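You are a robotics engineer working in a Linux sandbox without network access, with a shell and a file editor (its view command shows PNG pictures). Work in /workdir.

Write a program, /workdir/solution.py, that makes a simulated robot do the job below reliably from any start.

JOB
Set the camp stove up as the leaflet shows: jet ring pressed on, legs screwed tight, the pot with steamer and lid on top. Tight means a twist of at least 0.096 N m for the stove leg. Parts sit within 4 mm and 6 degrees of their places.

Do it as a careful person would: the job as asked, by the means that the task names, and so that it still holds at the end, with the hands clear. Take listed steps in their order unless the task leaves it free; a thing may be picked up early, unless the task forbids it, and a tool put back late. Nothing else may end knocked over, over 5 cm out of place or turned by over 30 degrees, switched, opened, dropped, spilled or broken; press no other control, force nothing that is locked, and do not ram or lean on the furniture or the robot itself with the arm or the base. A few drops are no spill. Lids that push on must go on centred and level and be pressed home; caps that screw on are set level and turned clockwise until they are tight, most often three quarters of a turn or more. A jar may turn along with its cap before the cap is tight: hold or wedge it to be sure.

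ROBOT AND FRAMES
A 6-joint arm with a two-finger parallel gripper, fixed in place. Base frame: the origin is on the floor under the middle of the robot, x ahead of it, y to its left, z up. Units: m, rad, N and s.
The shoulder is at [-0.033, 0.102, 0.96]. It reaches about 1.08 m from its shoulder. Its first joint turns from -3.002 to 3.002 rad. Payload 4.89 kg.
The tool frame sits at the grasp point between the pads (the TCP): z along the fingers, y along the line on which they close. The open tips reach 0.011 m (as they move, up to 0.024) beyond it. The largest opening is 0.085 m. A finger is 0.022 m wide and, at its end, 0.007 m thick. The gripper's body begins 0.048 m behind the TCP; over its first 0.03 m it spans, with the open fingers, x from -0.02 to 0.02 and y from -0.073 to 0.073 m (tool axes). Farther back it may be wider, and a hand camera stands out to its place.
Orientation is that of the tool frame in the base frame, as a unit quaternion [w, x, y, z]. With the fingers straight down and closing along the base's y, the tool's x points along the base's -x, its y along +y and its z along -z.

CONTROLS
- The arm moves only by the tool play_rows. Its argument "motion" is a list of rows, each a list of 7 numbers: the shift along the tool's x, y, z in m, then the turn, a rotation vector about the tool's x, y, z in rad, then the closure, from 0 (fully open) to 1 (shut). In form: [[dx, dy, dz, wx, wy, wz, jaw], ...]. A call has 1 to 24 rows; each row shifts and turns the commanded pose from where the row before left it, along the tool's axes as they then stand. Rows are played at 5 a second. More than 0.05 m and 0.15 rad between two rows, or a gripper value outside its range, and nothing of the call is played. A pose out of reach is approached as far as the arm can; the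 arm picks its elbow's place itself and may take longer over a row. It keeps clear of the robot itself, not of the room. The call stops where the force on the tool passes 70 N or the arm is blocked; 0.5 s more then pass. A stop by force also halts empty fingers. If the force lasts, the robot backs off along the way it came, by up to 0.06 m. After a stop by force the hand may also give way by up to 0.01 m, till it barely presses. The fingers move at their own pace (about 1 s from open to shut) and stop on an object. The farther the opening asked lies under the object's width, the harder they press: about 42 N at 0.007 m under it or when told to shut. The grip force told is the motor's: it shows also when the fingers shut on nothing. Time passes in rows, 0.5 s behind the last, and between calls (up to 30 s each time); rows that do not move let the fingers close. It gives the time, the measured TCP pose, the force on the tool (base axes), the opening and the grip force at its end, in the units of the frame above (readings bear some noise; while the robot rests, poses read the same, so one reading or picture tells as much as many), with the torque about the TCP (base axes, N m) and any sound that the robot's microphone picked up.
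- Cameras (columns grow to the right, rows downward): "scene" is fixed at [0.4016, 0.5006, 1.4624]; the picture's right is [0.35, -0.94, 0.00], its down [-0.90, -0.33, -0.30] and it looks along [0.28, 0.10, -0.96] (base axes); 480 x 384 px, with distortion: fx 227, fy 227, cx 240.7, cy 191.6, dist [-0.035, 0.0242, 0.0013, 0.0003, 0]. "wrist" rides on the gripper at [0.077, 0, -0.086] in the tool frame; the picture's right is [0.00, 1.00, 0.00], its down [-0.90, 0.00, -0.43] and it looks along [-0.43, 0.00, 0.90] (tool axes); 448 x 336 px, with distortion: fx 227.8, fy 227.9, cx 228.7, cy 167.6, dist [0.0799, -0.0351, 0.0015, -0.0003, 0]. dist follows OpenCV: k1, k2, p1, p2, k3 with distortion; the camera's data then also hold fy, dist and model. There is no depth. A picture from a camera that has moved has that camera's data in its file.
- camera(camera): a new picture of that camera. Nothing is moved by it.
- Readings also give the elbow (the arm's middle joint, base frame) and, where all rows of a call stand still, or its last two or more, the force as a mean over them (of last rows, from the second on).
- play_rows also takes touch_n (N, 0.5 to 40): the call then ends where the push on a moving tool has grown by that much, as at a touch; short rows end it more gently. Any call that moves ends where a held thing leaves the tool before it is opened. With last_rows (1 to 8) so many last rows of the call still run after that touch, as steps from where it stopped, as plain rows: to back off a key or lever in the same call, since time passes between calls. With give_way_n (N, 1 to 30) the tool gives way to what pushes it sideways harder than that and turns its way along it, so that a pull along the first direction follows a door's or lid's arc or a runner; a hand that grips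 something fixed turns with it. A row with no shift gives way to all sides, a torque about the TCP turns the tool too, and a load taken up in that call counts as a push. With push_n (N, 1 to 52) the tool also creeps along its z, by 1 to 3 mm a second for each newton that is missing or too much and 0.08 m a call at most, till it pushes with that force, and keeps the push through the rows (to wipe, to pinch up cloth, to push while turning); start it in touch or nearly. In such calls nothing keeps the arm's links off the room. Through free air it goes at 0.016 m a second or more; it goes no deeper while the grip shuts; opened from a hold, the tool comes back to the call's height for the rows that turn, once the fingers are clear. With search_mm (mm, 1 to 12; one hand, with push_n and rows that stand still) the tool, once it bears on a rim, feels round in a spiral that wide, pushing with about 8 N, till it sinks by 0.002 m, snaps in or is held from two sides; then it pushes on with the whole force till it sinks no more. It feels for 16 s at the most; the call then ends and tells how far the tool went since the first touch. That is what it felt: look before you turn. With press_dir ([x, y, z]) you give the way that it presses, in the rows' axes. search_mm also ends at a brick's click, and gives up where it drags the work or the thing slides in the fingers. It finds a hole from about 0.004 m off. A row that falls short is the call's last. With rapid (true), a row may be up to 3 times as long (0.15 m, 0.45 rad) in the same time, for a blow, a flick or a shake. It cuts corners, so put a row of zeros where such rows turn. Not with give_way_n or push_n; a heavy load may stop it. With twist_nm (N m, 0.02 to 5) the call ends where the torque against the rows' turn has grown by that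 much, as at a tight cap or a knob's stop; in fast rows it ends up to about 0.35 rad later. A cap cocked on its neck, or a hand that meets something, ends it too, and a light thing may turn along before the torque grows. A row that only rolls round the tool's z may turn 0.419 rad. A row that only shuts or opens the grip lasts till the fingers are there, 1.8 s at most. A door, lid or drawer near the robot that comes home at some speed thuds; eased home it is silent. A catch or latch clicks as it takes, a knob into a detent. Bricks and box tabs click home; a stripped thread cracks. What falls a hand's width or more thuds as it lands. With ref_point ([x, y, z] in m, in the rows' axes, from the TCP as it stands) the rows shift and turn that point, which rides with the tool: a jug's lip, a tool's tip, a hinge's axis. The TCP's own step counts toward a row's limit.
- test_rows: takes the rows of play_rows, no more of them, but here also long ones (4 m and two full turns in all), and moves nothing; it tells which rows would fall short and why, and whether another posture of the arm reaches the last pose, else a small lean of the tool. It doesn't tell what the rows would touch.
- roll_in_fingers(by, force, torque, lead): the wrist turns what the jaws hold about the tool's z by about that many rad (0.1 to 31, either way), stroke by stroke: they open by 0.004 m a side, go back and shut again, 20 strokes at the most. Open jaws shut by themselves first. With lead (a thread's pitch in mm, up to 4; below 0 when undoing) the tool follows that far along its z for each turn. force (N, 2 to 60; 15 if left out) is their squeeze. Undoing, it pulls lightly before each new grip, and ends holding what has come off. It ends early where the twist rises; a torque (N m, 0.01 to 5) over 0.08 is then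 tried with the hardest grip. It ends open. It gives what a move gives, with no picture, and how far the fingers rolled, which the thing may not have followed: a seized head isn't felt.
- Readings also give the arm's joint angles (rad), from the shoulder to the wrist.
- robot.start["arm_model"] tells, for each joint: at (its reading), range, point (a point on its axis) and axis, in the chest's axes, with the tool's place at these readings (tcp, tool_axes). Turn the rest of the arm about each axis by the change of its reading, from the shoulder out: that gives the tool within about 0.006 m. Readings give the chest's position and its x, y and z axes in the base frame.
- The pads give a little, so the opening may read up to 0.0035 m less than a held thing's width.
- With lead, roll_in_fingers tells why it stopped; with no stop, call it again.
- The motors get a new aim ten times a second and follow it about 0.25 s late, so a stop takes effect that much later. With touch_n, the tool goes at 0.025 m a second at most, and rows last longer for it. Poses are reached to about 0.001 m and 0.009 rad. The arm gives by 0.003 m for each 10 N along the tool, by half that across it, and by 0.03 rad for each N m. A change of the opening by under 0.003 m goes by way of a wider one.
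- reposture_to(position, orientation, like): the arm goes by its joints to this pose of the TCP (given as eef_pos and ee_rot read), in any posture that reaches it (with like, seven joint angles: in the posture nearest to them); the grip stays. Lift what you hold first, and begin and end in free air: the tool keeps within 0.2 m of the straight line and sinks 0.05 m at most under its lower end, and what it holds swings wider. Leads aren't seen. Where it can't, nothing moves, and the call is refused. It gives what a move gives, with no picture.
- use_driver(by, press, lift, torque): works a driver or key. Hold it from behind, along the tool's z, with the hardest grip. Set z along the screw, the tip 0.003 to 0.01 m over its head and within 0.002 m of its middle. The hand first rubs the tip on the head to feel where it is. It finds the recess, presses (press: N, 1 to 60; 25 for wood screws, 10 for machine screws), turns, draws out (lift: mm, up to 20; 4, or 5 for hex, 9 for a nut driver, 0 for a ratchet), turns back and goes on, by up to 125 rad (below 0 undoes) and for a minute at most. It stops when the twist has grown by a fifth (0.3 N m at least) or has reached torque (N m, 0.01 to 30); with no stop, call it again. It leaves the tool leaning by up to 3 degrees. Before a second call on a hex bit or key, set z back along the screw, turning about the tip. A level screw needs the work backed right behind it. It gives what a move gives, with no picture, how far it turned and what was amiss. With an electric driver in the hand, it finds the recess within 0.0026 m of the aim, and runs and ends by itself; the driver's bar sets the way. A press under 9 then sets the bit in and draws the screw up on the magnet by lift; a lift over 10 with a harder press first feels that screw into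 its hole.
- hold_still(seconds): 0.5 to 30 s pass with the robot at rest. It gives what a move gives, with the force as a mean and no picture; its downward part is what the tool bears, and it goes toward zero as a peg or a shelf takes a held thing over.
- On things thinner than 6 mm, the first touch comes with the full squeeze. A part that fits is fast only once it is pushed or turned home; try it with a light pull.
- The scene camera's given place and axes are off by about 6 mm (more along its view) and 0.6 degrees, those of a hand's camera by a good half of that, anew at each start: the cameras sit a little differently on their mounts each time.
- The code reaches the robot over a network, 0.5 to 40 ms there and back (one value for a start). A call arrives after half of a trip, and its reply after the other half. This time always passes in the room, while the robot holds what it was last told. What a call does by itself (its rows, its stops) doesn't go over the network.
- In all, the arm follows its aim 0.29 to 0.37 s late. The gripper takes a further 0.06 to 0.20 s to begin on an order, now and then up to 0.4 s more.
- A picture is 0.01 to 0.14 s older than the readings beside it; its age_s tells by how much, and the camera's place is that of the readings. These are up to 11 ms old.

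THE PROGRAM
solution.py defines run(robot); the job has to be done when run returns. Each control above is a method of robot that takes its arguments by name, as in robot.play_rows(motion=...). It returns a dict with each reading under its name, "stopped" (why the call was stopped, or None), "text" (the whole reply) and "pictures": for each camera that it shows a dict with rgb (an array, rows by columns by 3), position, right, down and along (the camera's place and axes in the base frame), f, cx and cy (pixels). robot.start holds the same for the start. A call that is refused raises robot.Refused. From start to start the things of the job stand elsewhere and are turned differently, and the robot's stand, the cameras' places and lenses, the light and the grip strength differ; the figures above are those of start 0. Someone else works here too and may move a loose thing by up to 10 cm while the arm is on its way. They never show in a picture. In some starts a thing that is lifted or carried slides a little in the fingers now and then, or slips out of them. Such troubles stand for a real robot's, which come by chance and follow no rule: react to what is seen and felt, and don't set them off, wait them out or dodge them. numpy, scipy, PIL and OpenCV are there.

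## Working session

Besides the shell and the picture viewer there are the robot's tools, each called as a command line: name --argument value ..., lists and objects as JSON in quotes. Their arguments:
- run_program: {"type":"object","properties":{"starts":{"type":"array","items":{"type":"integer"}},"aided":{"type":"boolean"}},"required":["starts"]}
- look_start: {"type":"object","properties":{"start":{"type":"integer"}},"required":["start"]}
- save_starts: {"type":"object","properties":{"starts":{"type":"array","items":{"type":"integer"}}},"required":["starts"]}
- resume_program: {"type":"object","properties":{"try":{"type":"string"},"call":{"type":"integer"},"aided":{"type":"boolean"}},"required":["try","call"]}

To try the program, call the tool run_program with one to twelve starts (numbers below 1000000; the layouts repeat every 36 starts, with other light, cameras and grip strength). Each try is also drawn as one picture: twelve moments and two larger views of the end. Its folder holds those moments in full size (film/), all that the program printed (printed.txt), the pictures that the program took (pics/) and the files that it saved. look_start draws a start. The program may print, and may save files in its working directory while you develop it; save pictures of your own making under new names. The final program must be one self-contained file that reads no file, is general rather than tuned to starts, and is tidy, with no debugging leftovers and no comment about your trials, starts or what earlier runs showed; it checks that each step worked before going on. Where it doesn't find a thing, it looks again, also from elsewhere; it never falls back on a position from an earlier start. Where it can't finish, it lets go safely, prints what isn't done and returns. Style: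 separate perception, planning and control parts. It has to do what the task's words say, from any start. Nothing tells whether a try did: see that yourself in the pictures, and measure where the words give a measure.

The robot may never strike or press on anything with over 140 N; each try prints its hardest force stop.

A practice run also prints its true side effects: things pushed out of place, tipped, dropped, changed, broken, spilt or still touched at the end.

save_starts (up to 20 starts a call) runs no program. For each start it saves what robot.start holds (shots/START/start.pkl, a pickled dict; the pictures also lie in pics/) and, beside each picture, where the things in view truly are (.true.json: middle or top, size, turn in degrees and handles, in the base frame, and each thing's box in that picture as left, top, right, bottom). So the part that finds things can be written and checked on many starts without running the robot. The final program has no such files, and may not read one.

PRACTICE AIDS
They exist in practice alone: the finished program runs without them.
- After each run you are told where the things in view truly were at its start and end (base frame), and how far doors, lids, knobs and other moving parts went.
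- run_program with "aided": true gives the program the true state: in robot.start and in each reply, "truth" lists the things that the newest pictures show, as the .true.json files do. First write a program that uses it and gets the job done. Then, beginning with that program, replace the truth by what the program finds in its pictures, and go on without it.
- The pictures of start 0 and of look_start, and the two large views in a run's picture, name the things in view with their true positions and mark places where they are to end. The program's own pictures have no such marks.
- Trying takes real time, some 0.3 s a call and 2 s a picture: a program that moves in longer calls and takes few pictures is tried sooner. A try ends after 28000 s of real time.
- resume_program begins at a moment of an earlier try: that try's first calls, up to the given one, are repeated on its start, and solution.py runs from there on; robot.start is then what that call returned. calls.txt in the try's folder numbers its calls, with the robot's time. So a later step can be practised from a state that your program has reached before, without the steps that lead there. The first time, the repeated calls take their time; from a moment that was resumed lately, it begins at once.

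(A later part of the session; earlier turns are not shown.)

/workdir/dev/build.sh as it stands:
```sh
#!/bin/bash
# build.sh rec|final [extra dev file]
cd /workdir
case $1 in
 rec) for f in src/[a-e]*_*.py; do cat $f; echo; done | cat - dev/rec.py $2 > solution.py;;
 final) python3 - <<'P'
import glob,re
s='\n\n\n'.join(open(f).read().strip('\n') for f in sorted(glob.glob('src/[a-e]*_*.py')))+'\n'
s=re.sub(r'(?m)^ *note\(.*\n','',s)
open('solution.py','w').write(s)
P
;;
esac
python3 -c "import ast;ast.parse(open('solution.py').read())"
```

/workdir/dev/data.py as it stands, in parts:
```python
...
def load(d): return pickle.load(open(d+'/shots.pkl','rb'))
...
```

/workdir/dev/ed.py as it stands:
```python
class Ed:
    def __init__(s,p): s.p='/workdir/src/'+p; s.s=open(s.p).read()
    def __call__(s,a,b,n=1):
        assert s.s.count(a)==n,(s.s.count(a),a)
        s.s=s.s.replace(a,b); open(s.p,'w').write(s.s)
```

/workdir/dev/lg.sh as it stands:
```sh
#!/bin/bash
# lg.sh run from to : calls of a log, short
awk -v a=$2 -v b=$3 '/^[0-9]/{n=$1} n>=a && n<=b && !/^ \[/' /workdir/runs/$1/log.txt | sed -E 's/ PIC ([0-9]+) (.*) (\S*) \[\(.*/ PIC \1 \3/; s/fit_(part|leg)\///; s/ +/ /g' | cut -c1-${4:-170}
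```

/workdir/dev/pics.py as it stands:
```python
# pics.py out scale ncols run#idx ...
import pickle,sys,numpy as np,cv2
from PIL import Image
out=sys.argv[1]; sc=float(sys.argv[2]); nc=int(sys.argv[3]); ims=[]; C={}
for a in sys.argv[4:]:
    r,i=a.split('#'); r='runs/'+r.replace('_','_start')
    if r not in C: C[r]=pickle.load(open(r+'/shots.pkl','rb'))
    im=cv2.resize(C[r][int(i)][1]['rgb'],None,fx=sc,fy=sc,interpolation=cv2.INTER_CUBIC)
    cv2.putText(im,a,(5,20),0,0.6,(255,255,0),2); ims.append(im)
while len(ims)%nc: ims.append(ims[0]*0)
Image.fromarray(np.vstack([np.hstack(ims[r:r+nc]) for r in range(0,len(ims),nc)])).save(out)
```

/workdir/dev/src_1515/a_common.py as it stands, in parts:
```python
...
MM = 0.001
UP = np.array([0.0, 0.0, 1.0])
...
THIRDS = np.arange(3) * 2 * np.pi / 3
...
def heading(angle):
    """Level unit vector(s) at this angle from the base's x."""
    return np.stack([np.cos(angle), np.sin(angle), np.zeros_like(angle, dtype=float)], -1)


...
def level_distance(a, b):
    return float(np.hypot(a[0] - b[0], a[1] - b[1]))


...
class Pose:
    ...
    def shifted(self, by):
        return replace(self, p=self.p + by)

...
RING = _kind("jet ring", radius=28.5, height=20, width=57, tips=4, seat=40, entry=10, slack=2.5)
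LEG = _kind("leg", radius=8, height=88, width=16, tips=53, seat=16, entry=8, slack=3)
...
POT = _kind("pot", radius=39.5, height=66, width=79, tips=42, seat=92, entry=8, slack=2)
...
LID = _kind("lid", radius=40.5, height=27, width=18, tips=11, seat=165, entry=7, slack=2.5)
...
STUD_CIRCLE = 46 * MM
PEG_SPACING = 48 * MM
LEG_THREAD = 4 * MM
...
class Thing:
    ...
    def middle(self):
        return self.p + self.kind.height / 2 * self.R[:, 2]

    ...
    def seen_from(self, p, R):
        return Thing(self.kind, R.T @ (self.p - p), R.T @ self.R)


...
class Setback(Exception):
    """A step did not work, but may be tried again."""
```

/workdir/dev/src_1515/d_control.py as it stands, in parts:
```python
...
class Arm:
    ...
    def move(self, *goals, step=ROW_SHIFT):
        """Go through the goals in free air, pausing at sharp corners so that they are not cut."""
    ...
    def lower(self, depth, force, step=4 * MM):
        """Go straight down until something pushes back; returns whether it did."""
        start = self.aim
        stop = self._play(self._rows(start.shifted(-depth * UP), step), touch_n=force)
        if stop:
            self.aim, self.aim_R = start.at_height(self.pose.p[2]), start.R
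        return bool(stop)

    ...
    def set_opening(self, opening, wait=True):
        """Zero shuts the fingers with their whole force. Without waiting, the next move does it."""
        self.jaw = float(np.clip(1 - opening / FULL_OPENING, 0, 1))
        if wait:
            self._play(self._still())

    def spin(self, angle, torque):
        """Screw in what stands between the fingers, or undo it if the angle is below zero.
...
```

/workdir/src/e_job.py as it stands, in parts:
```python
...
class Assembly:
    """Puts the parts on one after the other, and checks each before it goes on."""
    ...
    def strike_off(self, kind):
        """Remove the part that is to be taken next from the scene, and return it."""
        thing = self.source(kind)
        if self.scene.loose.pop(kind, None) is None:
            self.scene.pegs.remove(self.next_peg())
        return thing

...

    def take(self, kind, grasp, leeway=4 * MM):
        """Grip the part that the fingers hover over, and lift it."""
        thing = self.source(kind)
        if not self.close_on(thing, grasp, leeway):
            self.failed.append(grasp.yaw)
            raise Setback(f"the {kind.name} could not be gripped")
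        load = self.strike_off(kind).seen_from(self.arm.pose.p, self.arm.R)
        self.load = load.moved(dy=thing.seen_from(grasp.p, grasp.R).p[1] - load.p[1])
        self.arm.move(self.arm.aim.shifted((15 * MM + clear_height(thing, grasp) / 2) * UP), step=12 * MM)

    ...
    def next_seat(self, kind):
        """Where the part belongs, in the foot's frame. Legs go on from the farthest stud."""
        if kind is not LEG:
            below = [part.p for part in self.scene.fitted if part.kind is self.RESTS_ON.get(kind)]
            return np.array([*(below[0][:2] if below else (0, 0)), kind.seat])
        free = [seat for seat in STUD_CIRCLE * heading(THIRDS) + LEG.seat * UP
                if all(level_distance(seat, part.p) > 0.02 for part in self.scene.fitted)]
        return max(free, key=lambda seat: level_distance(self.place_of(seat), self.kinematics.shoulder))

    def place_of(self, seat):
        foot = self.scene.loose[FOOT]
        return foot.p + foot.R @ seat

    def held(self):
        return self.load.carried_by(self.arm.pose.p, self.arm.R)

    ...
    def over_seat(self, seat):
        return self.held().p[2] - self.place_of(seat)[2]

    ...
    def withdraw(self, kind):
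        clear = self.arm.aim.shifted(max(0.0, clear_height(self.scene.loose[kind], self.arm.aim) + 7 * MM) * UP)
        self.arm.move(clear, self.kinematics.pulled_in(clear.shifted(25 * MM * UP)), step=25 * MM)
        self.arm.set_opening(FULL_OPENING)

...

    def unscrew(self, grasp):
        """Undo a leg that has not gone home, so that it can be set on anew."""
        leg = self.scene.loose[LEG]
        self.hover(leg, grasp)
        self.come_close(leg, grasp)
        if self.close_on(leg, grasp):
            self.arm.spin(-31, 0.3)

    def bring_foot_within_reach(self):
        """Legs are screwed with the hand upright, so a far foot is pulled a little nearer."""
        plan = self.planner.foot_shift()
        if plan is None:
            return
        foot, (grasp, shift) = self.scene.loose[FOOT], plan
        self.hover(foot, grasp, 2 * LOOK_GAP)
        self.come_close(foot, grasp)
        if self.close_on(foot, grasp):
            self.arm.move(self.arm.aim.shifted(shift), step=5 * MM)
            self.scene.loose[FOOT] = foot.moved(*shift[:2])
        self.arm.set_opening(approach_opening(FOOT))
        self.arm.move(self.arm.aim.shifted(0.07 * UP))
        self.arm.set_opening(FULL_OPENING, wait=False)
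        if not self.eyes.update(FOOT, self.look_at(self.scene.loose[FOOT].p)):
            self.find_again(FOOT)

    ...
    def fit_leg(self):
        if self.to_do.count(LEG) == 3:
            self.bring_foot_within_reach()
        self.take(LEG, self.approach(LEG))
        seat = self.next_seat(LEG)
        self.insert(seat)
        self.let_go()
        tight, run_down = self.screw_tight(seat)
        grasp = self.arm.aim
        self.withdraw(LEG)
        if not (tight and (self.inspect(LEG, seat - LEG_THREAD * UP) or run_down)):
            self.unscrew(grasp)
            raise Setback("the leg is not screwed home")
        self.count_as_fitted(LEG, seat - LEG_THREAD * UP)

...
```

```bash
cd /workdir; dev/lg.sh 024_start128 198 216 190; python3 dev/pics.py v/a.png 1.3 2 024_128#40 024_128#41 024_128#42 024_128#47; grep -E 'PIC.* (pot|steamer|lid) |inspect (pot|steamer|lid|trivet)' runs/024_start131/log.txt | cut -c1-220
```

```text
198 569.5 leg withdraw 1 [591. 437.5 905.3] q6 -0.119 F [0.2, -0.1, 0.3] T 0.0 w 85.2 
199 PIC 39 inspect
 # update stove foot 0.44
 # confirm leg 0.52
 # inspect leg [ 0.1 -0.3 0.2] 0.06
200 572.2 wind shield approach/hover/travel 7 [568.8 287.2 856.6] q6 -0.131 F [0.2, 0.2, -0.2] T -0.01 w 85.2 
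201 PIC 40 approach/drift
 # update wind shield 0.50
202 574.2 wind shield approach/come_close 1 [568.8 287.2 856.6] q6 -0.124 F [0.6, 0.3, -0.2] T 0.01 w 22.9 
203 575.0 wind shield approach/come_close 1 [568.8 287.2 856.6] q6 -0.124 F [0.2, 0.0, -0.1] T 0.0 w 22.9 
204 577.0 wind shield approach/come_close 7 {'touch_n': 5} [569.1 287.3 830.4] q6 -0.124 F [-1.0, -0.2, 0.2] T 0.02 w 22.9 
205 PIC 41 approach/drift
 # update wind shield 0.52
206 578.0 wind shield take/close_on 1 [569.2 287.2 830.4] q6 -0.124 F [-0.2, 0.7, -0.3] T -0.03 w 22.9 
207 578.8 wind shield take/close_on 1 [569.1 287.3 827.3] q6 -0.124 F [0.3, 0.2, -0.1] T -0.01 w 22.9 
208 581.1 wind shield take/close_on 8 {'touch_n': 5} [568.7 287.2 797.3] q6 -0.124 F [0.3, 0.0, 0.1] T -0.02 w 22.9 
209 582.5 wind shield take/close_on 1 [568.7 287.1 797.4] q6 -0.126 F [0.2, -0.7, -0.2] T -0.01 w 3.8 
210 583.8 wind shield take 3 [568.2 287. 828. ] q6 -0.126 F [-0.7, -0.1, -1.3] T 0.02 w 3.8 
211 586.5 wind shield insert/line_up/travel 10 [622. 478.7 942.4] q6 0.298 F [-0.3, -0.1, -1.8] T 0.02 w 3.8 
212 PIC 42 insert/line_up
 # confirm wind shield 0.18
 # setback the wind shield is not in the fingers as it should be
213 587.5 wind shield recover/free_the_hand 1 [621.8 477.8 942.1] q6 0.297 F [-0.4, -0.3, -1.2] T 0.01 w 3.8 
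214 591.1 wind shield recover/free_the_hand/put_down/travel 10 [569. 284.5 841. ] q6 -0.126 F [-0.3, -0.8, -0.6] T -0.01 w 3.8 
215 593.4 wind shield recover/free_the_hand/put_down 15 {'touch_n': 3} [568.2 286.5 818.2] q6 -0.12 F [-0.1, 0.6, -0.7] T -0.02 w 3.8 stopped in row 9: the force on the tool changed by as mu
216 595.1 wind shield recover/free_the_hand/put_down/let_go 1 [568.2 286.5 818.2] q6 -0.12 F [0.6, -0.2, -0.5] T 0.0 w 12.9 
   # inspect trivet [ 0.5  0.  -0.4] 0.13
278 PIC 58 pot fit_part/approach/drift [('e foot', [0.581, 0.572, 0.751], 0.74, -148.0, 0), ('el pot', [0.358, 0.463, 0.773], 0.74, -177.0, 0), ('ot lid', [0.655, 0.32, 0.753], 0.74, -46.0, 0)]
282 PIC 59 pot fit_part/approach/drift [('e foot', [0.581, 0.572, 0.751], 0.74, -148.0, 0), ('el pot', [0.358, 0.463, 0.773], 0.74, -177.0, 0), ('ot lid', [0.655, 0.32, 0.753], 0.74, -46.0, 0)]
289 PIC 60 pot fit_part/insert/line_up [('e foot', [0.581, 0.572, 0.751], 0.74, -148.0, 0), ('el pot', [0.582, 0.575, 0.914], 0.881, 172.0, 0), ('ot lid', [0.655, 0.32, 0.753], 0.74, -46.0, 0)]
293 PIC 61 pot fit_part/insert/line_up [('e foot', [0.581, 0.572, 0.751], 0.74, -148.0, 0), ('el pot', [0.582, 0.572, 0.877], 0.843, 172.0, 0), ('ot lid', [0.655, 0.32, 0.753], 0.74, -46.0, 0)]
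298 PIC 62 pot fit_part/inspect [('e foot', [0.581, 0.572, 0.751], 0.74, -148.0, 0), ('el pot', [0.584, 0.573, 0.865], 0.832, 172.0, 0), ('ot lid', [0.655, 0.32, 0.753], 0.74, -46.0, 0)]
   # inspect pot [1.5 0.5 0.8] 0.33
300 PIC 63 steamer fit_part/approach/drift [('e foot', [0.581, 0.572, 0.751], 0.74, -148.0, 0), ('basket', [0.69, 0.433, 0.76], 0.74, 129.0, 0)]
304 PIC 64 steamer fit_part/approach/drift [('e foot', [0.581, 0.572, 0.751], 0.74, -148.0, 0), ('basket', [0.69, 0.433, 0.76], 0.74, 129.0, 0)]
312 PIC 65 steamer fit_part/insert/line_up [('e foot', [0.581, 0.572, 0.751], 0.74, -148.0, 0), ('basket', [0.584, 0.569, 0.964], 0.943, 142.0, 0)]
316 PIC 66 steamer fit_part/insert/line_up [('e foot', [0.581, 0.572, 0.751], 0.74, -148.0, 0), ('basket', [0.584, 0.572, 0.922], 0.902, 143.0, 0)]
321 PIC 67 steamer fit_part/inspect [('e foot', [0.581, 0.572, 0.751], 0.74, -148.0, 0), ('basket', [0.584, 0.573, 0.892], 0.872, 143.0, 0)]
   # inspect steamer [ 0.9 -0.1  0.3] 0.33
323 PIC 68 lid fit_part/approach/drift [('e foot', [0.581, 0.572, 0.751], 0.74, -148.0, 0), ('ot lid', [0.655, 0.32, 0.753], 0.74, -46.0, 0)]
327 PIC 69 lid fit_part/approach/drift [('e foot', [0.581, 0.572, 0.751], 0.74, -148.0, 0), ('ot lid', [0.655, 0.32, 0.753], 0.74, -46.0, 0)]
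334 PIC 70 lid fit_part/insert/line_up [('e foot', [0.581, 0.572, 0.751], 0.74, -148.0, 0), ('ot lid', [0.584, 0.575, 0.972], 0.958, -27.0, 0)]
338 PIC 71 lid fit_part/insert/line_up [('e foot', [0.581, 0.572, 0.751], 0.74, -148.0, 0), ('ot lid', [0.584, 0.572, 0.93], 0.916, -27.0, 0)]
344 PIC 72 lid fit_part/inspect [('e foot', [0.581, 0.572, 0.751], 0.74, -148.0, 0), ('ot lid', [0.585, 0.571, 0.919], 0.905, -27.0, 0)]
   # inspect lid [ 0.6 -0.8 -0.2] 0.32
```

View /workdir/v/a.png

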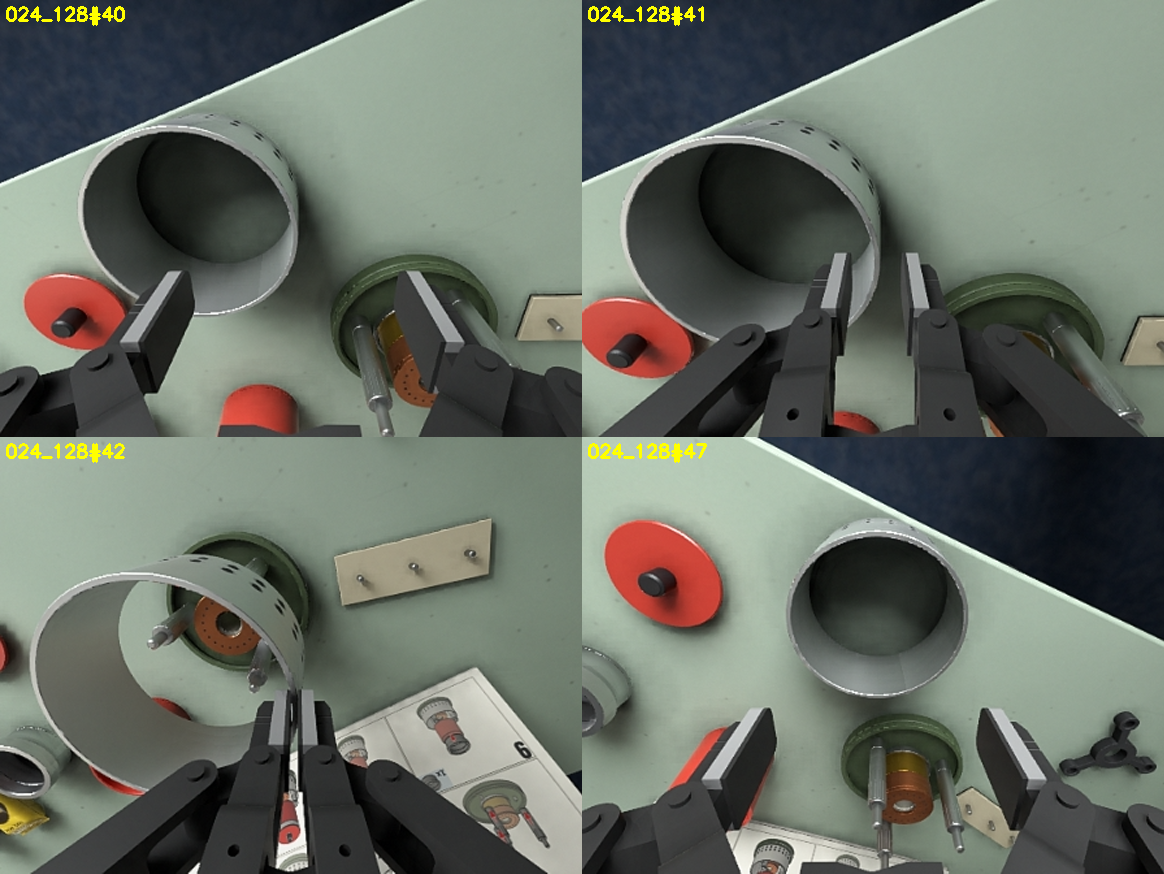

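```bash
cd /workdir; dev/lg.sh 024_start131 288 298 120; cat > dev/ends.py <<'P'
import sys,glob,pickle,numpy as np,re
np.set_printoptions(suppress=True,precision=1,linewidth=200)
for d in sorted(glob.glob(sys.argv[1])):
    sh=pickle.load(open(d+'/shots.pkl','rb')); out=[]
    for kind,name in(('pot','enamel pot'),('steamer','steamer basket'),('lid','pot lid')):
        i=max(i for i,s in enumerate(sh) if s[0].startswith(kind+':') and 'line_up' in s[0])
        def c(j,n):
            for jj in range(j,0,-1):
                for t in sh[jj][2]['truth']:
                    if t['name']==n and 'centre' in t: return np.array(t['centre'][:2])*1000
        f=c(i,'stove foot'); fb=sh[i][2]['state']['loose']['stove foot'][0][:2]*1000
        out.append(f"{kind} {c(i,name)-f}>{c(i+1,name)-f}"+(f' foot err {fb-f} ' if kind=='pot' else ''))
    print(d[-3:],*out)
P
python3 dev/ends.py 'runs/024*'
```

```text
288 710.9 pot insert/line_up/travel 10 [581.6 574.1 938.3] q6 -0.176 F [-0.1, 0.5, -1.4] T 0.01 w 77.4 
289 PIC 60 insert/line_up
 # confirm pot 0.62
 # update stove foot 0.41
290 712.0 pot insert/line_up 1 [579.2 571.5 903.4] q6 -0.176 F [0.0, -0.1, -2.4] T -0.01 w 77.4 
291 712.9 pot insert/line_up 1 [579.1 571.7 901.4] q6 -0.176 F [-0.1, -0.4, -1.0] T 0.01 w 77.4 
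292 713.7 pot insert/line_up 1 [581.5 571.8 901. ] q6 -0.178 F [0.0, 0.0, -1.6] T -0.01 w 77.4 
293 PIC 61 insert/line_up
 # confirm pot 0.60
294 715.5 pot insert 5 {'touch_n': 3} [583.1 572.3 889.9] q6 -0.178 F [-0.3, -0.4, 0.1] T 0.01 w 77.4 stopped in row 5: 
295 716.6 pot let_go 1 [583.2 572.3 890. ] q6 -0.178 F [-0.3, -0.5, 0.3] T 0.0 w 85.3 
296 717.8 pot withdraw 3 [580.6 570.9 947.8] q6 -0.178 F [0.4, 1.3, -0.2] T 0.0 w 85.3 
297 718.7 pot withdraw 1 [580.7 571. 947.6] q6 -0.178 F [0.9, -1.0, 0.4] T -0.01 w 85.3 
298 PIC 62 inspect
 # update stove foot 0.39
 # confirm pot 0.62
 # inspect pot [1.5 0.5 0.8] 0.33
126 pot [0. 0.]>[0. 0.] foot err [ 1.  -0.3]  steamer [0. 0.]>[1. 0.] lid [ 1. -1.]>[ 1. -1.]
127 pot [1. 0.]>[2. 0.] foot err [-0.1 -0.5]  steamer [1. 1.]>[ 2. -1.] lid [2. 0.]>[ 2. -2.]
128 pot [1. 0.]>[1. 1.] foot err [ 1.2 -0.1]  steamer [1. 1.]>[ 0. -1.] lid [1. 0.]>[ 1. -1.]
129 pot [0. 1.]>[0. 1.] foot err [0.2 1. ]  steamer [0. 2.]>[1. 2.] lid [0. 2.]>[1. 1.]
130 pot [1. 0.]>[0. 0.] foot err [0.5 0.7]  steamer [0. 0.]>[-1. -1.] lid [-2. -1.]>[-1.  0.]
131 pot [1. 0.]>[3. 1.] foot err [ 1.2 -0.2]  steamer [3. 0.]>[3. 1.] lid [3. 0.]>[ 4. -1.]
132 pot [ 0. -1.]>[-1.  0.] foot err [1.1 0.4]  steamer [-1. -1.]>[0. 1.] lid [-1.  1.]>[-2.  1.]
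133 pot [0. 0.]>[-1. -1.] foot err [ 0.3 -0.7]  steamer [ 0. -1.]>[ 0. -1.] lid [ 0. -2.]>[ 0. -1.]
134 pot [1. 1.]>[1. 1.] foot err [0.8 0.3]  steamer [0. 1.]>[1. 0.] lid [1. 0.]>[ 1. -1.]
135 pot [1. 0.]>[ 1. -1.] foot err [ 0.4 -0.8]  steamer [1. 0.]>[2. 0.] lid [ 1. -1.]>[2. 0.]
136 pot [0. 1.]>[0. 0.] foot err [-0.1  0.5]  steamer [0. 0.]>[-1.  0.] lid [-1.  0.]>[0. 1.]
137 pot [1. 2.]>[1. 1.] foot err [1.3 0.4]  steamer [0. 1.]>[1. 1.] lid [1. 2.]>[2. 1.]
```

```bash
cd /workdir; cat > /tmp/e3.py <<'P'
exec(open('/workdir/dev/ed.py').read())
j=Ed('e_job.py')
j('''    def insert(self, seat):''','''    def centre(self, seat):
        """Lift a part that has play round its seat a little and set it down anew, until it is in the middle."""
        for _ in range(3):
            error = (self.held().p - self.place_of(seat)) * (1, 1, 0)
            if np.linalg.norm(error) < 0.8 * MM:
                break
            self.arm.move(self.arm.aim.shifted(5 * MM * UP - error))
            self.arm.lower(self.over_seat(seat) + 4 * MM, force=3)

    def insert(self, seat):''')
j('''            if kind in (RING, LID):
''','''            if kind is POT:
                self.centre(seat)
            if kind in (RING, LID):
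''')
P
python3 /tmp/e3.py; cat > dev/unscrew.py <<'P'

# dev only: undo one leg again, to practise that path
_screw=Assembly.screw_tight
def _st(self,seat):
    r=_screw(self,seat)
    if not hasattr(self,'undone') and self.to_do.count(LEG)==1+int(self.arm.robot.start['eef_pos'][0]*1e4)%3: self.undone=1; return False,False
    return r
Assembly.screw_tight=_st
P
dev/build.sh rec dev/unscrew.py
```

```text
(no output)
```

run_program --starts '[138,139,140,141]' --aided true

```text
start 138: the program ran to its end; ended at 687 s after 290 calls; force stops 0; side effects: none; picture: runs/025_start138/film.png
truly, at the start (base frame, m): stove foot middle [0.527, 0.392, 0.751], turned 47.0 degrees; brass burner middle [0.445, 0.287, 0.758], turned -165.0 degrees; wick tube middle [0.437, 0.584, 0.76], turned -106.0 degrees; wind shield middle [0.601, 0.21, 0.769], turned -34.0 degrees; trivet middle [0.332, 0.636, 0.745], turned 73.0 degrees; enamel pot middle [0.712, 0.347, 0.773], turned -103.0 degrees; steamer basket middle [0.865, 0.294, 0.76], turned -86.0 degrees; pot lid middle [0.669, 0.088, 0.753], turned -130.0 degrees; jet ring middle [0.322, 0.442, 0.75], turned 4.0 degrees; stove leg middle [0.521, 0.605, 0.789], turned -43.0 degrees; stove leg middle [0.556, 0.572, 0.789], turned -43.0 degrees; stove leg middle [0.591, 0.539, 0.789], turned -43.0 degrees
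truly, at the end (base frame, m): stove foot middle [0.427, 0.279, 0.751], turned 67.0 degrees; brass burner middle [0.428, 0.279, 0.77], turned -114.0 degrees; wick tube middle [0.428, 0.279, 0.776], turned -125.0 degrees; wind shield middle [0.601, 0.21, 0.769], turned -34.0 degrees; trivet middle [0.332, 0.636, 0.745], turned 73.0 degrees; enamel pot middle [0.712, 0.347, 0.773], turned -103.0 degrees; steamer basket middle [0.865, 0.294, 0.76], turned -86.0 degrees; pot lid middle [0.669, 0.088, 0.753], turned -130.0 degrees; jet ring middle [0.428, 0.279, 0.79], turned 7.0 degrees; stove leg middle [0.521, 0.605, 0.789], turned -43.0 degrees; stove leg middle [0.556, 0.572, 0.789], turned -43.0 degrees; stove leg middle [0.463, 0.306, 0.799], turned 94.0 degrees; leg holder middle [0.556, 0.572, 0.748], turned -43.0 degrees
Setback: the leg is not screwed home.
Setback: the hand has met something on its way.
Setback: the leg is not in the fingers as it should be.
Setback: the leg is not in the fingers as it should be.
Setback: the leg is not in the fingers as it should be.
Setback: the leg is not in the fingers as it should be.
Stopped: the leg could not be fitted. Not fitted: leg, leg, leg, wind shield, trivet, pot, steamer, lid.

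start 139: the program ran to its end; ended at 852 s after 277 calls; force stops 0; side effects: none; picture: runs/025_start139/film.png
truly, at the start (base frame, m): stove foot middle [0.718, 0.492, 0.751], turned 26.0 degrees; brass burner middle [0.613, 0.351, 0.758], turned -9.0 degrees; wick tube middle [0.577, 0.444, 0.76], turned 123.0 degrees; wind shield middle [0.761, 0.302, 0.769], turned 139.0 degrees; trivet middle [0.437, 0.655, 0.745], turned 41.0 degrees; enamel pot middle [0.888, 0.415, 0.773], turned -82.0 degrees; steamer basket middle [0.951, 0.292, 0.76], turned 6.0 degrees; pot lid middle [0.856, 0.205, 0.753], turned -15.0 degrees; jet ring middle [0.559, 0.584, 0.75], turned -72.0 degrees; stove leg middle [0.587, 0.716, 0.789], turned -48.0 degrees; stove leg middle [0.618, 0.68, 0.789], turned -48.0 degrees; stove leg middle [0.65, 0.644, 0.789], turned -48.0 degrees
truly, at the end (base frame, m): stove foot middle [0.585, 0.332, 0.751], turned 0.0 degrees; brass burner middle [0.585, 0.332, 0.773], turned -16.0 degrees; wick tube middle [0.585, 0.332, 0.779], turned 86.0 degrees; wind shield middle [0.761, 0.302, 0.769], turned 139.0 degrees; trivet middle [0.437, 0.655, 0.745], turned 41.0 degrees; enamel pot middle [0.888, 0.415, 0.773], turned -82.0 degrees; steamer basket middle [0.951, 0.292, 0.76], turned 6.0 degrees; pot lid middle [0.856, 0.205, 0.753], turned -15.0 degrees; jet ring middle [0.583, 0.334, 0.793], turned -111.0 degrees; stove leg middle [0.546, 0.309, 0.799], turned 75.0 degrees; stove leg middle [0.585, 0.377, 0.796], turned -54.0 degrees; stove leg middle [0.624, 0.31, 0.796], turned -145.0 degrees; leg holder middle [0.618, 0.68, 0.748], turned -48.0 degrees
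Setback: the leg is not screwed home.
Setback: the hand has met something on its way.
Setback: the hand has met something on its way.
Setback: a move was stopped (stopped in row 4: the held thing left the tool; the commanded pose is now the measured one).
Setback: the leg could not be gripped.
Setback: the leg could not be gripped.
Stopped: the leg could not be fitted. Not fitted: leg, wind shield, trivet, pot, steamer, lid.

start 140: the program ran to its end; ended at 627 s after 238 calls; force stops 0; side effects: cs jets is still touched; cs leg1 is still touched; picture: runs/025_start140/film.png
truly, at the start (base frame, m): stove foot middle [0.535, 0.4, 0.751], turned -47.0 degrees; brass burner middle [0.443, 0.291, 0.758], turned 30.0 degrees; wick tube middle [0.347, 0.369, 0.76], turned 170.0 degrees; wind shield middle [0.588, 0.219, 0.769], turned -42.0 degrees; trivet middle [0.37, 0.486, 0.745], turned -67.0 degrees; enamel pot middle [0.696, 0.359, 0.773], turned -134.0 degrees; steamer basket middle [0.772, 0.191, 0.76], turned 90.0 degrees; pot lid middle [0.682, 0.109, 0.753], turned -152.0 degrees; jet ring middle [0.224, 0.515, 0.75], turned -135.0 degrees; stove leg middle [0.551, 0.561, 0.789], turned -31.0 degrees; stove leg middle [0.592, 0.537, 0.789], turned -31.0 degrees; stove leg middle [0.633, 0.512, 0.789], turned -31.0 degrees; breakfast muesli pack middle [0.779, 0.048, 0.756], turned -47.0 degrees; snack peanut pack middle [0.839, -0.019, 0.752], turned -42.0 degrees; small brown carton left bottom flap middle [0.945, -0.132, 0.749], turned to 0.0 degrees (shut 90.0, open 0.0); trail meal pack middle [0.892, 0.158, 0.753], turned -43.0 degrees
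truly, at the end (base frame, m): stove foot middle [0.337, 0.36, 0.797], turned -87.0 degrees; brass burner middle [0.345, 0.371, 0.81], turned -16.0 degrees; wind shield middle [0.588, 0.219, 0.769], turned -42.0 degrees; trivet middle [0.371, 0.489, 0.745], turned -67.0 degrees; enamel pot middle [0.696, 0.359, 0.773], turned -134.0 degrees; steamer basket middle [0.772, 0.191, 0.76], turned 90.0 degrees; pot lid middle [0.682, 0.109, 0.753], turned -152.0 degrees; jet ring middle [0.353, 0.382, 0.824], turned 142.0 degrees; stove leg middle [0.396, 0.375, 0.813], turned -53.0 degrees; stove leg middle [0.338, 0.358, 0.862], turned -114.0 degrees; stove leg middle [0.633, 0.512, 0.789], turned -31.0 degrees; leg holder middle [0.592, 0.536, 0.748], turned -31.0 degrees
truly, parts that move: small brown carton left bottom flap turns from 90 (shut) to 0 (open) degrees: 0 at the start, 0 to 0 on the way, 0 at the end
Setback: the leg is not screwed home.
Setback: the hand has met something on its way.
Setback: the hand has met something on its way.
Setback: a move was stopped (stopped in row 4: the held thing left the tool; the commanded pose is now the measured one).
Setback: the hand has met something on its way.
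Setback: the hand has met something on its way.
Stopped: the leg could not be fitted. Not fitted: leg, leg, wind shield, trivet, pot, steamer, lid.
The hand could not be cleared: the hand has met something on its way.

start 141: the program ran to its end; ended at 498 s after 210 calls; force stops 0; side effects: cs leg2 is still touched; picture: runs/025_start141/film.png
truly, at the start (base frame, m): stove foot middle [0.583, 0.517, 0.751], turned -54.0 degrees; brass burner middle [0.682, 0.632, 0.758], turned 52.0 degrees; wick tube middle [0.428, 0.482, 0.76], turned -32.0 degrees; wind shield middle [0.641, 0.346, 0.769], turned -41.0 degrees; trivet middle [0.369, 0.683, 0.745], turned -53.0 degrees; enamel pot middle [0.755, 0.464, 0.773], turned 47.0 degrees; steamer basket middle [0.808, 0.362, 0.76], turned 143.0 degrees; pot lid middle [0.697, 0.227, 0.753], turned -48.0 degrees; jet ring middle [0.398, 0.564, 0.75], turned 58.0 degrees; stove leg middle [0.476, 0.758, 0.789], turned -56.0 degrees; stove leg middle [0.503, 0.719, 0.789], turned -56.0 degrees; stove leg middle [0.53, 0.679, 0.789], turned -56.0 degrees
truly, at the end (base frame, m): stove foot middle [0.415, 0.467, 0.791], turned -38.0 degrees; brass burner middle [0.408, 0.457, 0.805], turned 52.0 degrees; wick tube middle [0.405, 0.454, 0.809], turned -32.0 degrees; wind shield middle [0.641, 0.346, 0.769], turned -41.0 degrees; trivet middle [0.369, 0.683, 0.745], turned -53.0 degrees; enamel pot middle [0.755, 0.464, 0.773], turned 47.0 degrees; steamer basket middle [0.808, 0.362, 0.76], turned 143.0 degrees; jet ring middle [0.401, 0.448, 0.821], turned 61.0 degrees; stove leg middle [0.476, 0.758, 0.789], turned -56.0 degrees; stove leg middle [0.503, 0.719, 0.789], turned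 -56.0 degrees; stove leg middle [0.421, 0.473, 0.855], turned 115.0 degrees; leg holder middle [0.503, 0.719, 0.748], turned -56.0 degrees
Setback: the leg is not screwed home.
Setback: the leg is not in the fingers as it should be.
Setback: the hand has met something on its way.
Setback: the hand has met something on its way.
Setback: the leg is not in the fingers as it should be.
Setback: the hand has met something on its way.
Stopped: the leg could not be fitted. Not fitted: leg, leg, leg, wind shield, trivet, pot, steamer, lid.
The hand could not be cleared: the hand has met something on its way.
```

```bash
cd /workdir; dev/build.sh final; for s in 138 141; do n=$(grep -m1 'unscrew' runs/025_start$s/log.txt | cut -d' ' -f1); dev/lg.sh 025_start$s $((n-14)) $((n+14)) 250 | cut -d' ' -f1,4- ; echo; done
```

```text
118 _st/screw_tight 1 [571.3 405.5 833.4] q6 0.056 F [-0.7, -0.3, 0.4] T -0.04 w 26.1 
119 _st/screw_tight 0 {'by': 31, 'lead': 1.0, 'torque': 0.13} [570.5 405. 831.1] q6 2.672 F [0.4, 0.0, -0.6] T 0.04 w 24.6 {'fingers rolled': 18.326, 'strokes': 7}
120 _st/screw_tight 0 {'by': 10, 'lead': 1.0, 'torque': 0.13} [571.1 405.7 830.9] q6 0.201 F [-0.5, -0.4, 0.3] T 0.0 w 24.6 the twist at the wrist rose to the torque asked for {'fingers rolled': 6.632, 'strokes': 5}
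121 _st/screw_tight 1 [571.1 405.7 830.9] q6 0.201 F [-0.4, -0.6, -0.5] T -0.04 w 24.6 
122 _st/screw_tight 1 [571.1 405.7 831. ] q6 0.201 F [0.0, -0.2, -0.1] T 0.05 w 15.6 
123 _st/screw_tight 1 [571.1 405.7 831. ] q6 0.251 F [0.0, 0.2, 0.5] T 0.16 w 15.6 
124 _st/screw_tight 1 [571.2 405.7 831. ] q6 0.311 F [0.8, 0.3, 0.9] T 0.21 w 16.1 
125 _st/screw_tight 1 [571.2 405.6 831. ] q6 0.37 F [0.0, -1.2, -0.5] T 0.14 w 16.1 
126 _st/screw_tight 1 [571.2 405.6 831. ] q6 0.429 F [0.4, -0.5, 0.2] T 0.14 w 16.1 
127 _st/screw_tight 1 [571.2 405.6 830.9] q6 0.492 F [-0.9, 0.0, -0.2] T 0.11 w 16.1 
128 _st/screw_tight 1 [571.3 405.6 830.9] q6 0.553 F [0.3, 0.1, 0.8] T 0.09 w 16.1 
129 _st/screw_tight 1 [571.3 405.5 831. ] q6 0.553 F [-0.3, 0.8, 0.3] T 0.02 w 25.9 
130 withdraw 3 [571.1 405.2 904.3] q6 0.553 F [0.7, 0.5, -0.1] T 0.01 w 25.9 
131 withdraw 1 [571.2 405.2 904.2] q6 0.553 F [-0.6, 0.5, 0.3] T 0.03 w 85.5 
132 unscrew/hover/travel 1 [571.4 406. 902.9] q6 0.555 F [0.4, 0.6, 0.1] T 0.03 w 85.5 
133 unscrew/come_close 1 [571.5 406. 903. ] q6 0.553 F [-0.3, -0.2, -0.4] T -0.02 w 35.9 
134 unscrew/come_close 1 [571.5 406. 903. ] q6 0.553 F [-1.0, -0.6, 0.7] T 0.0 w 35.9 
135 unscrew/come_close 7 {'touch_n': 5} [570.9 406. 875.6] q6 0.555 F [-0.9, -0.2, 0.0] T -0.01 w 35.9 
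136 unscrew/close_on 1 [570.8 406. 875.5] q6 0.555 F [-0.9, 0.8, -0.1] T 0.01 w 35.9 
137 unscrew/close_on 1 [571.1 406. 872.9] q6 0.555 F [0.5, -0.3, -0.1] T 0.01 w 35.9 
138 unscrew/close_on 11 {'touch_n': 5} [571.1 405.9 831.3] q6 0.555 F [-0.4, 0.1, -0.6] T -0.01 w 35.9 
139 unscrew/close_on 1 [571.1 405.5 831.3] q6 0.553 F [-0.7, -1.8, 1.1] T 0.06 w 16.3 
140 unscrew 0 {'by': -31, 'lead': -1.0, 'torque': 0.3} [571.2 405. 834.4] q6 -2.587 F [-0.2, 0.1, 0.8] T 0.01 w 24.6 {'fingers rolled': -15.708, 'strokes': 6}
 the leg is not screwed home
141 recover/free_the_hand 1 [571.2 405. 834.4] q6 -2.587 F [-0.3, 0.4, -0.1] T -0.02 w 34.9 
142 recover/free_the_hand/raise_hand 4 [572.8 404.6 991.4] q6 -2.585 F [0.4, -0.1, 0.1] T 0.01 w 34.9 
143 recover/free_the_hand 1 [572.8 404.7 991.2] q6 -2.585 F [-0.4, -0.7, 1.0] T 0.0 w 85.2 
144 recover/find_fallen/look_at/travel 21 [ 584.7 416.4 1050.4] q6 -0.194 F [0.3, 0.2, -0.5] T -0.01 w 85.2 
145 recover/find_fallen/look_at
146 recover/find_fallen/look_at/travel 12 [ 589. 350.2 1043.9] q6 -1.56 F [0.7, -0.1, -0.1] T 0.01 w 85.2 

113 _st/screw_tight 1 [619.2 544.2 833.2] q6 -0.175 F [-0.7, 0.3, 0.0] T 0.0 w 26.2 
114 _st/screw_tight 0 {'by': 31, 'lead': 1.0, 'torque': 0.13} [619.9 544.2 831.5] q6 2.623 F [-0.1, 0.1, -0.7] T -0.01 w 25.0 {'fingers rolled': 18.5, 'strokes': 7}
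115 _st/screw_tight 0 {'by': 10, 'lead': 1.0, 'torque': 0.13} [620.1 543.9 830.5] q6 -0.206 F [-0.6, 0.2, -0.3] T -0.02 w 25.0 the twist at the wrist rose to the torque asked for {'fingers rolled': 6.318, 'strokes': 5}
116 _st/screw_tight 1 [620.1 543.8 830.5] q6 -0.208 F [0.0, -0.4, -0.1] T 0.01 w 25.0 
117 _st/screw_tight 1 [620.1 543.8 830.6] q6 -0.209 F [0.3, -1.1, 0.1] T 0.01 w 15.6 
118 _st/screw_tight 1 [620.2 543.8 830.6] q6 -0.155 F [-0.1, -0.4, 0.5] T 0.19 w 15.6 
119 _st/screw_tight 1 [620.1 543.5 830.6] q6 -0.096 F [-0.1, 2.2, -1.1] T 0.18 w 15.6 
120 _st/screw_tight 1 [620. 543.5 830.5] q6 -0.037 F [0.0, 0.6, 1.0] T 0.28 w 16.2 
121 _st/screw_tight 1 [620.4 543.7 830.5] q6 0.026 F [-1.1, 0.4, -0.2] T 0.21 w 16.2 
122 _st/screw_tight 1 [620.1 543.6 830.5] q6 0.087 F [2.6, 0.5, -0.3] T 0.16 w 16.2 
123 _st/screw_tight 1 [619.8 543.5 830.5] q6 0.15 F [3.0, -0.7, 0.0] T 0.14 w 16.2 
124 _st/screw_tight 1 [619.8 543.5 830.6] q6 0.15 F [0.9, 0.1, -0.1] T -0.02 w 26.0 
125 withdraw 3 [619.2 544.4 905.7] q6 0.15 F [-0.6, -0.6, -0.3] T 0.01 w 26.0 
126 withdraw 1 [619.3 544.5 905.4] q6 0.15 F [-0.7, 0.8, -0.4] T 0.01 w 85.0 
127 unscrew/hover/travel 1 [619.5 544.5 903.2] q6 0.15 F [0.3, -0.8, 0.5] T 0.0 w 85.0 
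128 unscrew/come_close 1 [619.5 544.6 903.2] q6 0.15 F [-0.6, 0.9, -0.6] T -0.02 w 36.6 
129 unscrew/come_close 1 [619.5 544.6 903.2] q6 0.15 F [-0.9, -0.5, 0.6] T 0.01 w 36.6 
130 unscrew/come_close 7 {'touch_n': 5} [620.4 544.8 875.6] q6 0.15 F [0.6, -0.5, 0.3] T -0.02 w 36.6 
131 unscrew/close_on 1 [620.4 544.8 875.7] q6 0.15 F [0.2, -0.4, 0.8] T 0.0 w 36.6 
132 unscrew/close_on 1 [619.4 544.7 872.7] q6 0.15 F [0.7, 0.3, -0.9] T 0.02 w 36.6 
133 unscrew/close_on 1 [620.2 544.9 872.8] q6 0.15 F [-0.1, -0.5, 0.5] T 0.01 w 36.6 
134 unscrew/close_on 1 [620.1 542.9 873.5] q6 0.148 F [-1.0, 0.1, 0.4] T -0.03 w 36.6 
135 unscrew/close_on 11 {'touch_n': 5} [621.1 542.7 830.6] q6 0.147 F [-0.4, 0.8, -0.3] T 0.01 w 36.6 
136 unscrew/close_on 1 [620.6 543.9 830.8] q6 0.148 F [-0.3, 3.0, 0.7] T 0.02 w 16.2 
137 unscrew 0 {'by': -31, 'lead': -1.0, 'torque': 0.3} [619.2 543.2 833.6] q6 -2.641 F [0.3, 0.0, -0.1] T 0.01 w 24.9 {'fingers rolled': -15.359, 'strokes': 6}
 the leg is not screwed home
138 recover/free_the_hand 1 [619.2 543.2 833.6] q6 -2.641 F [0.1, -0.1, -0.9] T -0.03 w 34.9 
139 recover/free_the_hand/raise_hand 4 [619.7 544.7 989. ] q6 -2.637 F [0.3, -0.3, 0.1] T -0.02 w 34.9 
140 recover/free_the_hand 1 [619.6 544.7 989.3] q6 -2.637 F [-1.3, 0.1, 0.0] T -0.02 w 85.5 
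141 recover/find_fallen/look_at/travel 21 [ 631.1 555.6 1049.5] q6 -0.159 F [-0.5, -0.1, 0.2] T 0.0 w 85.5 
```

```bash
cd /workdir; cat > /tmp/e4.py <<'P'
exec(open('/workdir/dev/ed.py').read())
j=Ed('e_job.py')
a=j.s.index('    def unscrew(self, grasp)'); b=j.s.index('    def bring_foot_within_reach')
j(j.s[a:b],'')
j('''    def take(self, kind, grasp, leeway=4 * MM):''','''    def unscrew(self):
        """Undo the leg that the fingers are on, until they hold it free of its stud."""
        for _ in range(4):
            self.arm.spin(-31, 0.3)
            if self.arm.opening < LEG.width + 4 * MM:
                return self.arm.set_opening(0.0)
        raise Setback("the leg does not come off its stud")

    def take(self, kind, grasp, leeway=4 * MM):''')
j('''        load = self.strike_off(kind).seen_from(self.arm.pose.p, self.arm.R)
        self.load =''','''        load = thing.seen_from(self.arm.pose.p, self.arm.R)
        if kind is LEG and any(level_distance(thing.p, self.place_of(seat)) < 5 * MM for seat in LEG_SEATS):
            self.unscrew()
        self.strike_off(kind)
        self.load =''')
j('''        free = [seat for seat in STUD_CIRCLE * heading(THIRDS) + LEG.seat * UP
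                if all(level_distance(seat, part.p) > 0.02 for part in self.scene.fitted)]
''','''        free = [seat for seat in LEG_SEATS if all(level_distance(seat, part.p) > 0.02 for part in self.scene.fitted)]
''')
j('''        grasp = self.arm.aim
        self.withdraw(LEG)
''','''        self.withdraw(LEG)
''')
j('''            self.unscrew(grasp)
''','')
a=Ed('a_common.py')
a('''PEG_SPACING =''','''LEG_SEATS = STUD_CIRCLE * heading(THIRDS) + LEG.seat * UP
PEG_SPACING =''')
P
python3 /tmp/e4.py; dev/build.sh rec dev/unscrew.py; python3 dev/ends.py 'runs/024_start12[67]'
```

```text
126 pot [0. 0.]>[0. 0.] foot err [ 1.  -0.3]  steamer [0. 0.]>[1. 0.] lid [ 1. -1.]>[ 1. -1.]
127 pot [1. 0.]>[2. 0.] foot err [-0.1 -0.5]  steamer [1. 1.]>[ 2. -1.] lid [2. 0.]>[ 2. -2.]
```

run_program --starts '[138,139,140,141]' --aided true

```text
start 138: the program ran to its end; ended at 1130 s after 364 calls; force stops 0; side effects: none; picture: runs/026_start138/film.png
truly, at the start (base frame, m): stove foot middle [0.527, 0.392, 0.751], turned 47.0 degrees; brass burner middle [0.445, 0.287, 0.758], turned -165.0 degrees; wick tube middle [0.437, 0.584, 0.76], turned -106.0 degrees; wind shield middle [0.601, 0.21, 0.769], turned -34.0 degrees; trivet middle [0.332, 0.636, 0.745], turned 73.0 degrees; enamel pot middle [0.712, 0.347, 0.773], turned -103.0 degrees; steamer basket middle [0.865, 0.294, 0.76], turned -86.0 degrees; pot lid middle [0.669, 0.088, 0.753], turned -130.0 degrees; jet ring middle [0.322, 0.442, 0.75], turned 4.0 degrees; stove leg middle [0.521, 0.605, 0.789], turned -43.0 degrees; stove leg middle [0.556, 0.572, 0.789], turned -43.0 degrees; stove leg middle [0.591, 0.539, 0.789], turned -43.0 degrees
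truly, at the end (base frame, m): stove foot middle [0.53, 0.391, 0.751], turned 45.0 degrees; wind shield middle [0.53, 0.39, 0.781], turned 49.0 degrees; trivet middle [0.522, 0.4, 0.827], turned 45.0 degrees; enamel pot middle [0.531, 0.391, 0.865], turned -91.0 degrees; steamer basket middle [0.531, 0.391, 0.892], turned -67.0 degrees; pot lid middle [0.531, 0.392, 0.919], turned -98.0 degrees; jet ring middle [0.531, 0.391, 0.79], turned -18.0 degrees; stove leg middle [0.519, 0.347, 0.796], turned -29.0 degrees; stove leg middle [0.498, 0.422, 0.796], turned -153.0 degrees; stove leg middle [0.573, 0.403, 0.796], turned 29.0 degrees; leg holder middle [0.556, 0.572, 0.748], turned -43.0 degrees; leaflet middle [0.763, 0.621, 0.873], turned -45.0 degrees
Setback: the leg is not screwed home.
The stove is set up.

start 139: the program ran to its end; ended at 1418 s after 441 calls; force stops 0; side effects: none; picture: runs/026_start139/film.png
truly, at the start (base frame, m): stove foot middle [0.718, 0.492, 0.751], turned 26.0 degrees; brass burner middle [0.613, 0.351, 0.758], turned -9.0 degrees; wick tube middle [0.577, 0.444, 0.76], turned 123.0 degrees; wind shield middle [0.761, 0.302, 0.769], turned 139.0 degrees; trivet middle [0.437, 0.655, 0.745], turned 41.0 degrees; enamel pot middle [0.888, 0.415, 0.773], turned -82.0 degrees; steamer basket middle [0.951, 0.292, 0.76], turned 6.0 degrees; pot lid middle [0.856, 0.205, 0.753], turned -15.0 degrees; jet ring middle [0.559, 0.584, 0.75], turned -72.0 degrees; stove leg middle [0.587, 0.716, 0.789], turned -48.0 degrees; stove leg middle [0.618, 0.68, 0.789], turned -48.0 degrees; stove leg middle [0.65, 0.644, 0.789], turned -48.0 degrees
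truly, at the end (base frame, m): stove foot middle [0.718, 0.491, 0.751], turned 26.0 degrees; wind shield middle [0.719, 0.491, 0.781], turned -158.0 degrees; trivet middle [0.714, 0.502, 0.827], turned 25.0 degrees; enamel pot middle [0.719, 0.491, 0.865], turned -72.0 degrees; steamer basket middle [0.719, 0.491, 0.892], turned 25.0 degrees; pot lid middle [0.718, 0.492, 0.919], turned 5.0 degrees; jet ring middle [0.719, 0.491, 0.79], turned -85.0 degrees; stove leg middle [0.693, 0.454, 0.796], turned 94.0 degrees; stove leg middle [0.699, 0.532, 0.796], turned -20.0 degrees; leaflet middle [0.909, 0.687, 0.873], turned -45.0 degrees; leg holder middle [0.619, 0.681, 0.748], turned -49.0 degrees
Setback: a move was stopped (stopped in row 3: the held thing left the tool; the commanded pose is now the measured one).
Setback: the leg is not screwed home.
Setback: the leg does not come off its stud.
Setback: a move was stopped (stopped in row 2: the held thing left the tool; the commanded pose is now the measured one).
The stove is set up.

start 140: the program ran to its end; ended at 2014 s after 437 calls; force stops 0; side effects: none; picture: runs/026_start140/film.png
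truly, at the start (base frame, m): stove foot middle [0.535, 0.4, 0.751], turned -47.0 degrees; brass burner middle [0.443, 0.291, 0.758], turned 30.0 degrees; wick tube middle [0.347, 0.369, 0.76], turned 170.0 degrees; wind shield middle [0.588, 0.219, 0.769], turned -42.0 degrees; trivet middle [0.37, 0.486, 0.745], turned -67.0 degrees; enamel pot middle [0.696, 0.359, 0.773], turned -134.0 degrees; steamer basket middle [0.772, 0.191, 0.76], turned 90.0 degrees; pot lid middle [0.682, 0.109, 0.753], turned -152.0 degrees; jet ring middle [0.224, 0.515, 0.75], turned -135.0 degrees; stove leg middle [0.551, 0.561, 0.789], turned -31.0 degrees; stove leg middle [0.592, 0.537, 0.789], turned -31.0 degrees; stove leg middle [0.633, 0.512, 0.789], turned -31.0 degrees; breakfast muesli pack middle [0.779, 0.048, 0.756], turned -47.0 degrees; snack peanut pack middle [0.839, -0.019, 0.752], turned -42.0 degrees; small brown carton left bottom flap middle [0.945, -0.132, 0.749], turned to 0.0 degrees (shut 90.0, open 0.0); trail meal pack middle [0.892, 0.158, 0.753], turned -43.0 degrees
truly, at the end (base frame, m): stove foot middle [0.533, 0.398, 0.751], turned -48.0 degrees; wind shield middle [0.535, 0.398, 0.781], turned -48.0 degrees; trivet middle [0.541, 0.405, 0.827], turned -48.0 degrees; enamel pot middle [0.532, 0.398, 0.865], turned -124.0 degrees; steamer basket middle [0.533, 0.397, 0.892], turned 116.0 degrees; pot lid middle [0.533, 0.397, 0.919], turned -122.0 degrees; jet ring middle [0.533, 0.398, 0.79], turned -170.0 degrees; stove leg middle [0.543, 0.354, 0.796], turned 19.0 degrees; stove leg middle [0.49, 0.412, 0.796], turned -73.0 degrees; leg holder middle [0.592, 0.536, 0.748], turned -31.0 degrees; leaflet middle [0.747, 0.616, 0.873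], turned -42.0 degrees
truly, parts that move: small brown carton left bottom flap turns from 90 (shut) to 0 (open) degrees: 0 at the start, 0 to 0 on the way, 0 at the end
Setback: the leg is not screwed home.
Setback: the leg does not come off its stud.
Setback: the leg does not come off its stud.
Setback: the leg does not come off its stud.
The stove is set up.

start 141: the program ran to its end; ended at 1778 s after 481 calls; force stops 0; side effects: none; picture: runs/026_start141/film.png
truly, at the start (base frame, m): stove foot middle [0.583, 0.517, 0.751], turned -54.0 degrees; brass burner middle [0.682, 0.632, 0.758], turned 52.0 degrees; wick tube middle [0.428, 0.482, 0.76], turned -32.0 degrees; wind shield middle [0.641, 0.346, 0.769], turned -41.0 degrees; trivet middle [0.369, 0.683, 0.745], turned -53.0 degrees; enamel pot middle [0.755, 0.464, 0.773], turned 47.0 degrees; steamer basket middle [0.808, 0.362, 0.76], turned 143.0 degrees; pot lid middle [0.697, 0.227, 0.753], turned -48.0 degrees; jet ring middle [0.398, 0.564, 0.75], turned 58.0 degrees; stove leg middle [0.476, 0.758, 0.789], turned -56.0 degrees; stove leg middle [0.503, 0.719, 0.789], turned -56.0 degrees; stove leg middle [0.53, 0.679, 0.789], turned -56.0 degrees
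truly, at the end (base frame, m): stove foot middle [0.582, 0.518, 0.751], turned -53.0 degrees; brass burner middle [0.582, 0.518, 0.77], turned 36.0 degrees; wind shield middle [0.582, 0.519, 0.781], turned -64.0 degrees; trivet middle [0.591, 0.525, 0.827], turned -53.0 degrees; enamel pot middle [0.583, 0.518, 0.865], turned 55.0 degrees; steamer basket middle [0.583, 0.517, 0.892], turned 162.0 degrees; pot lid middle [0.583, 0.518, 0.919], turned -23.0 degrees; jet ring middle [0.582, 0.518, 0.79], turned 45.0 degrees; stove leg middle [0.588, 0.473, 0.796], turned -31.0 degrees; stove leg middle [0.541, 0.536, 0.796], turned -140.0 degrees; leaflet middle [0.852, 0.67, 0.873], turned -44.0 degrees; leg holder middle [0.503, 0.718, 0.748], turned -56.0 degrees
truly, parts that move: small brown carton left wall turns from 90 (shut) to 0 (open) degrees: 2 at the start, 2 to 2 on the way, 2 at the end
Setback: the leg is not screwed home.
Setback: the leg does not come off its stud.
Setback: the leg does not come off its stud.
Setback: the leg does not come off its stud.
Setback: a move was stopped (stopped in row 7: the held thing left the tool; the commanded pose is now the measured one).
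The stove is set up.
```

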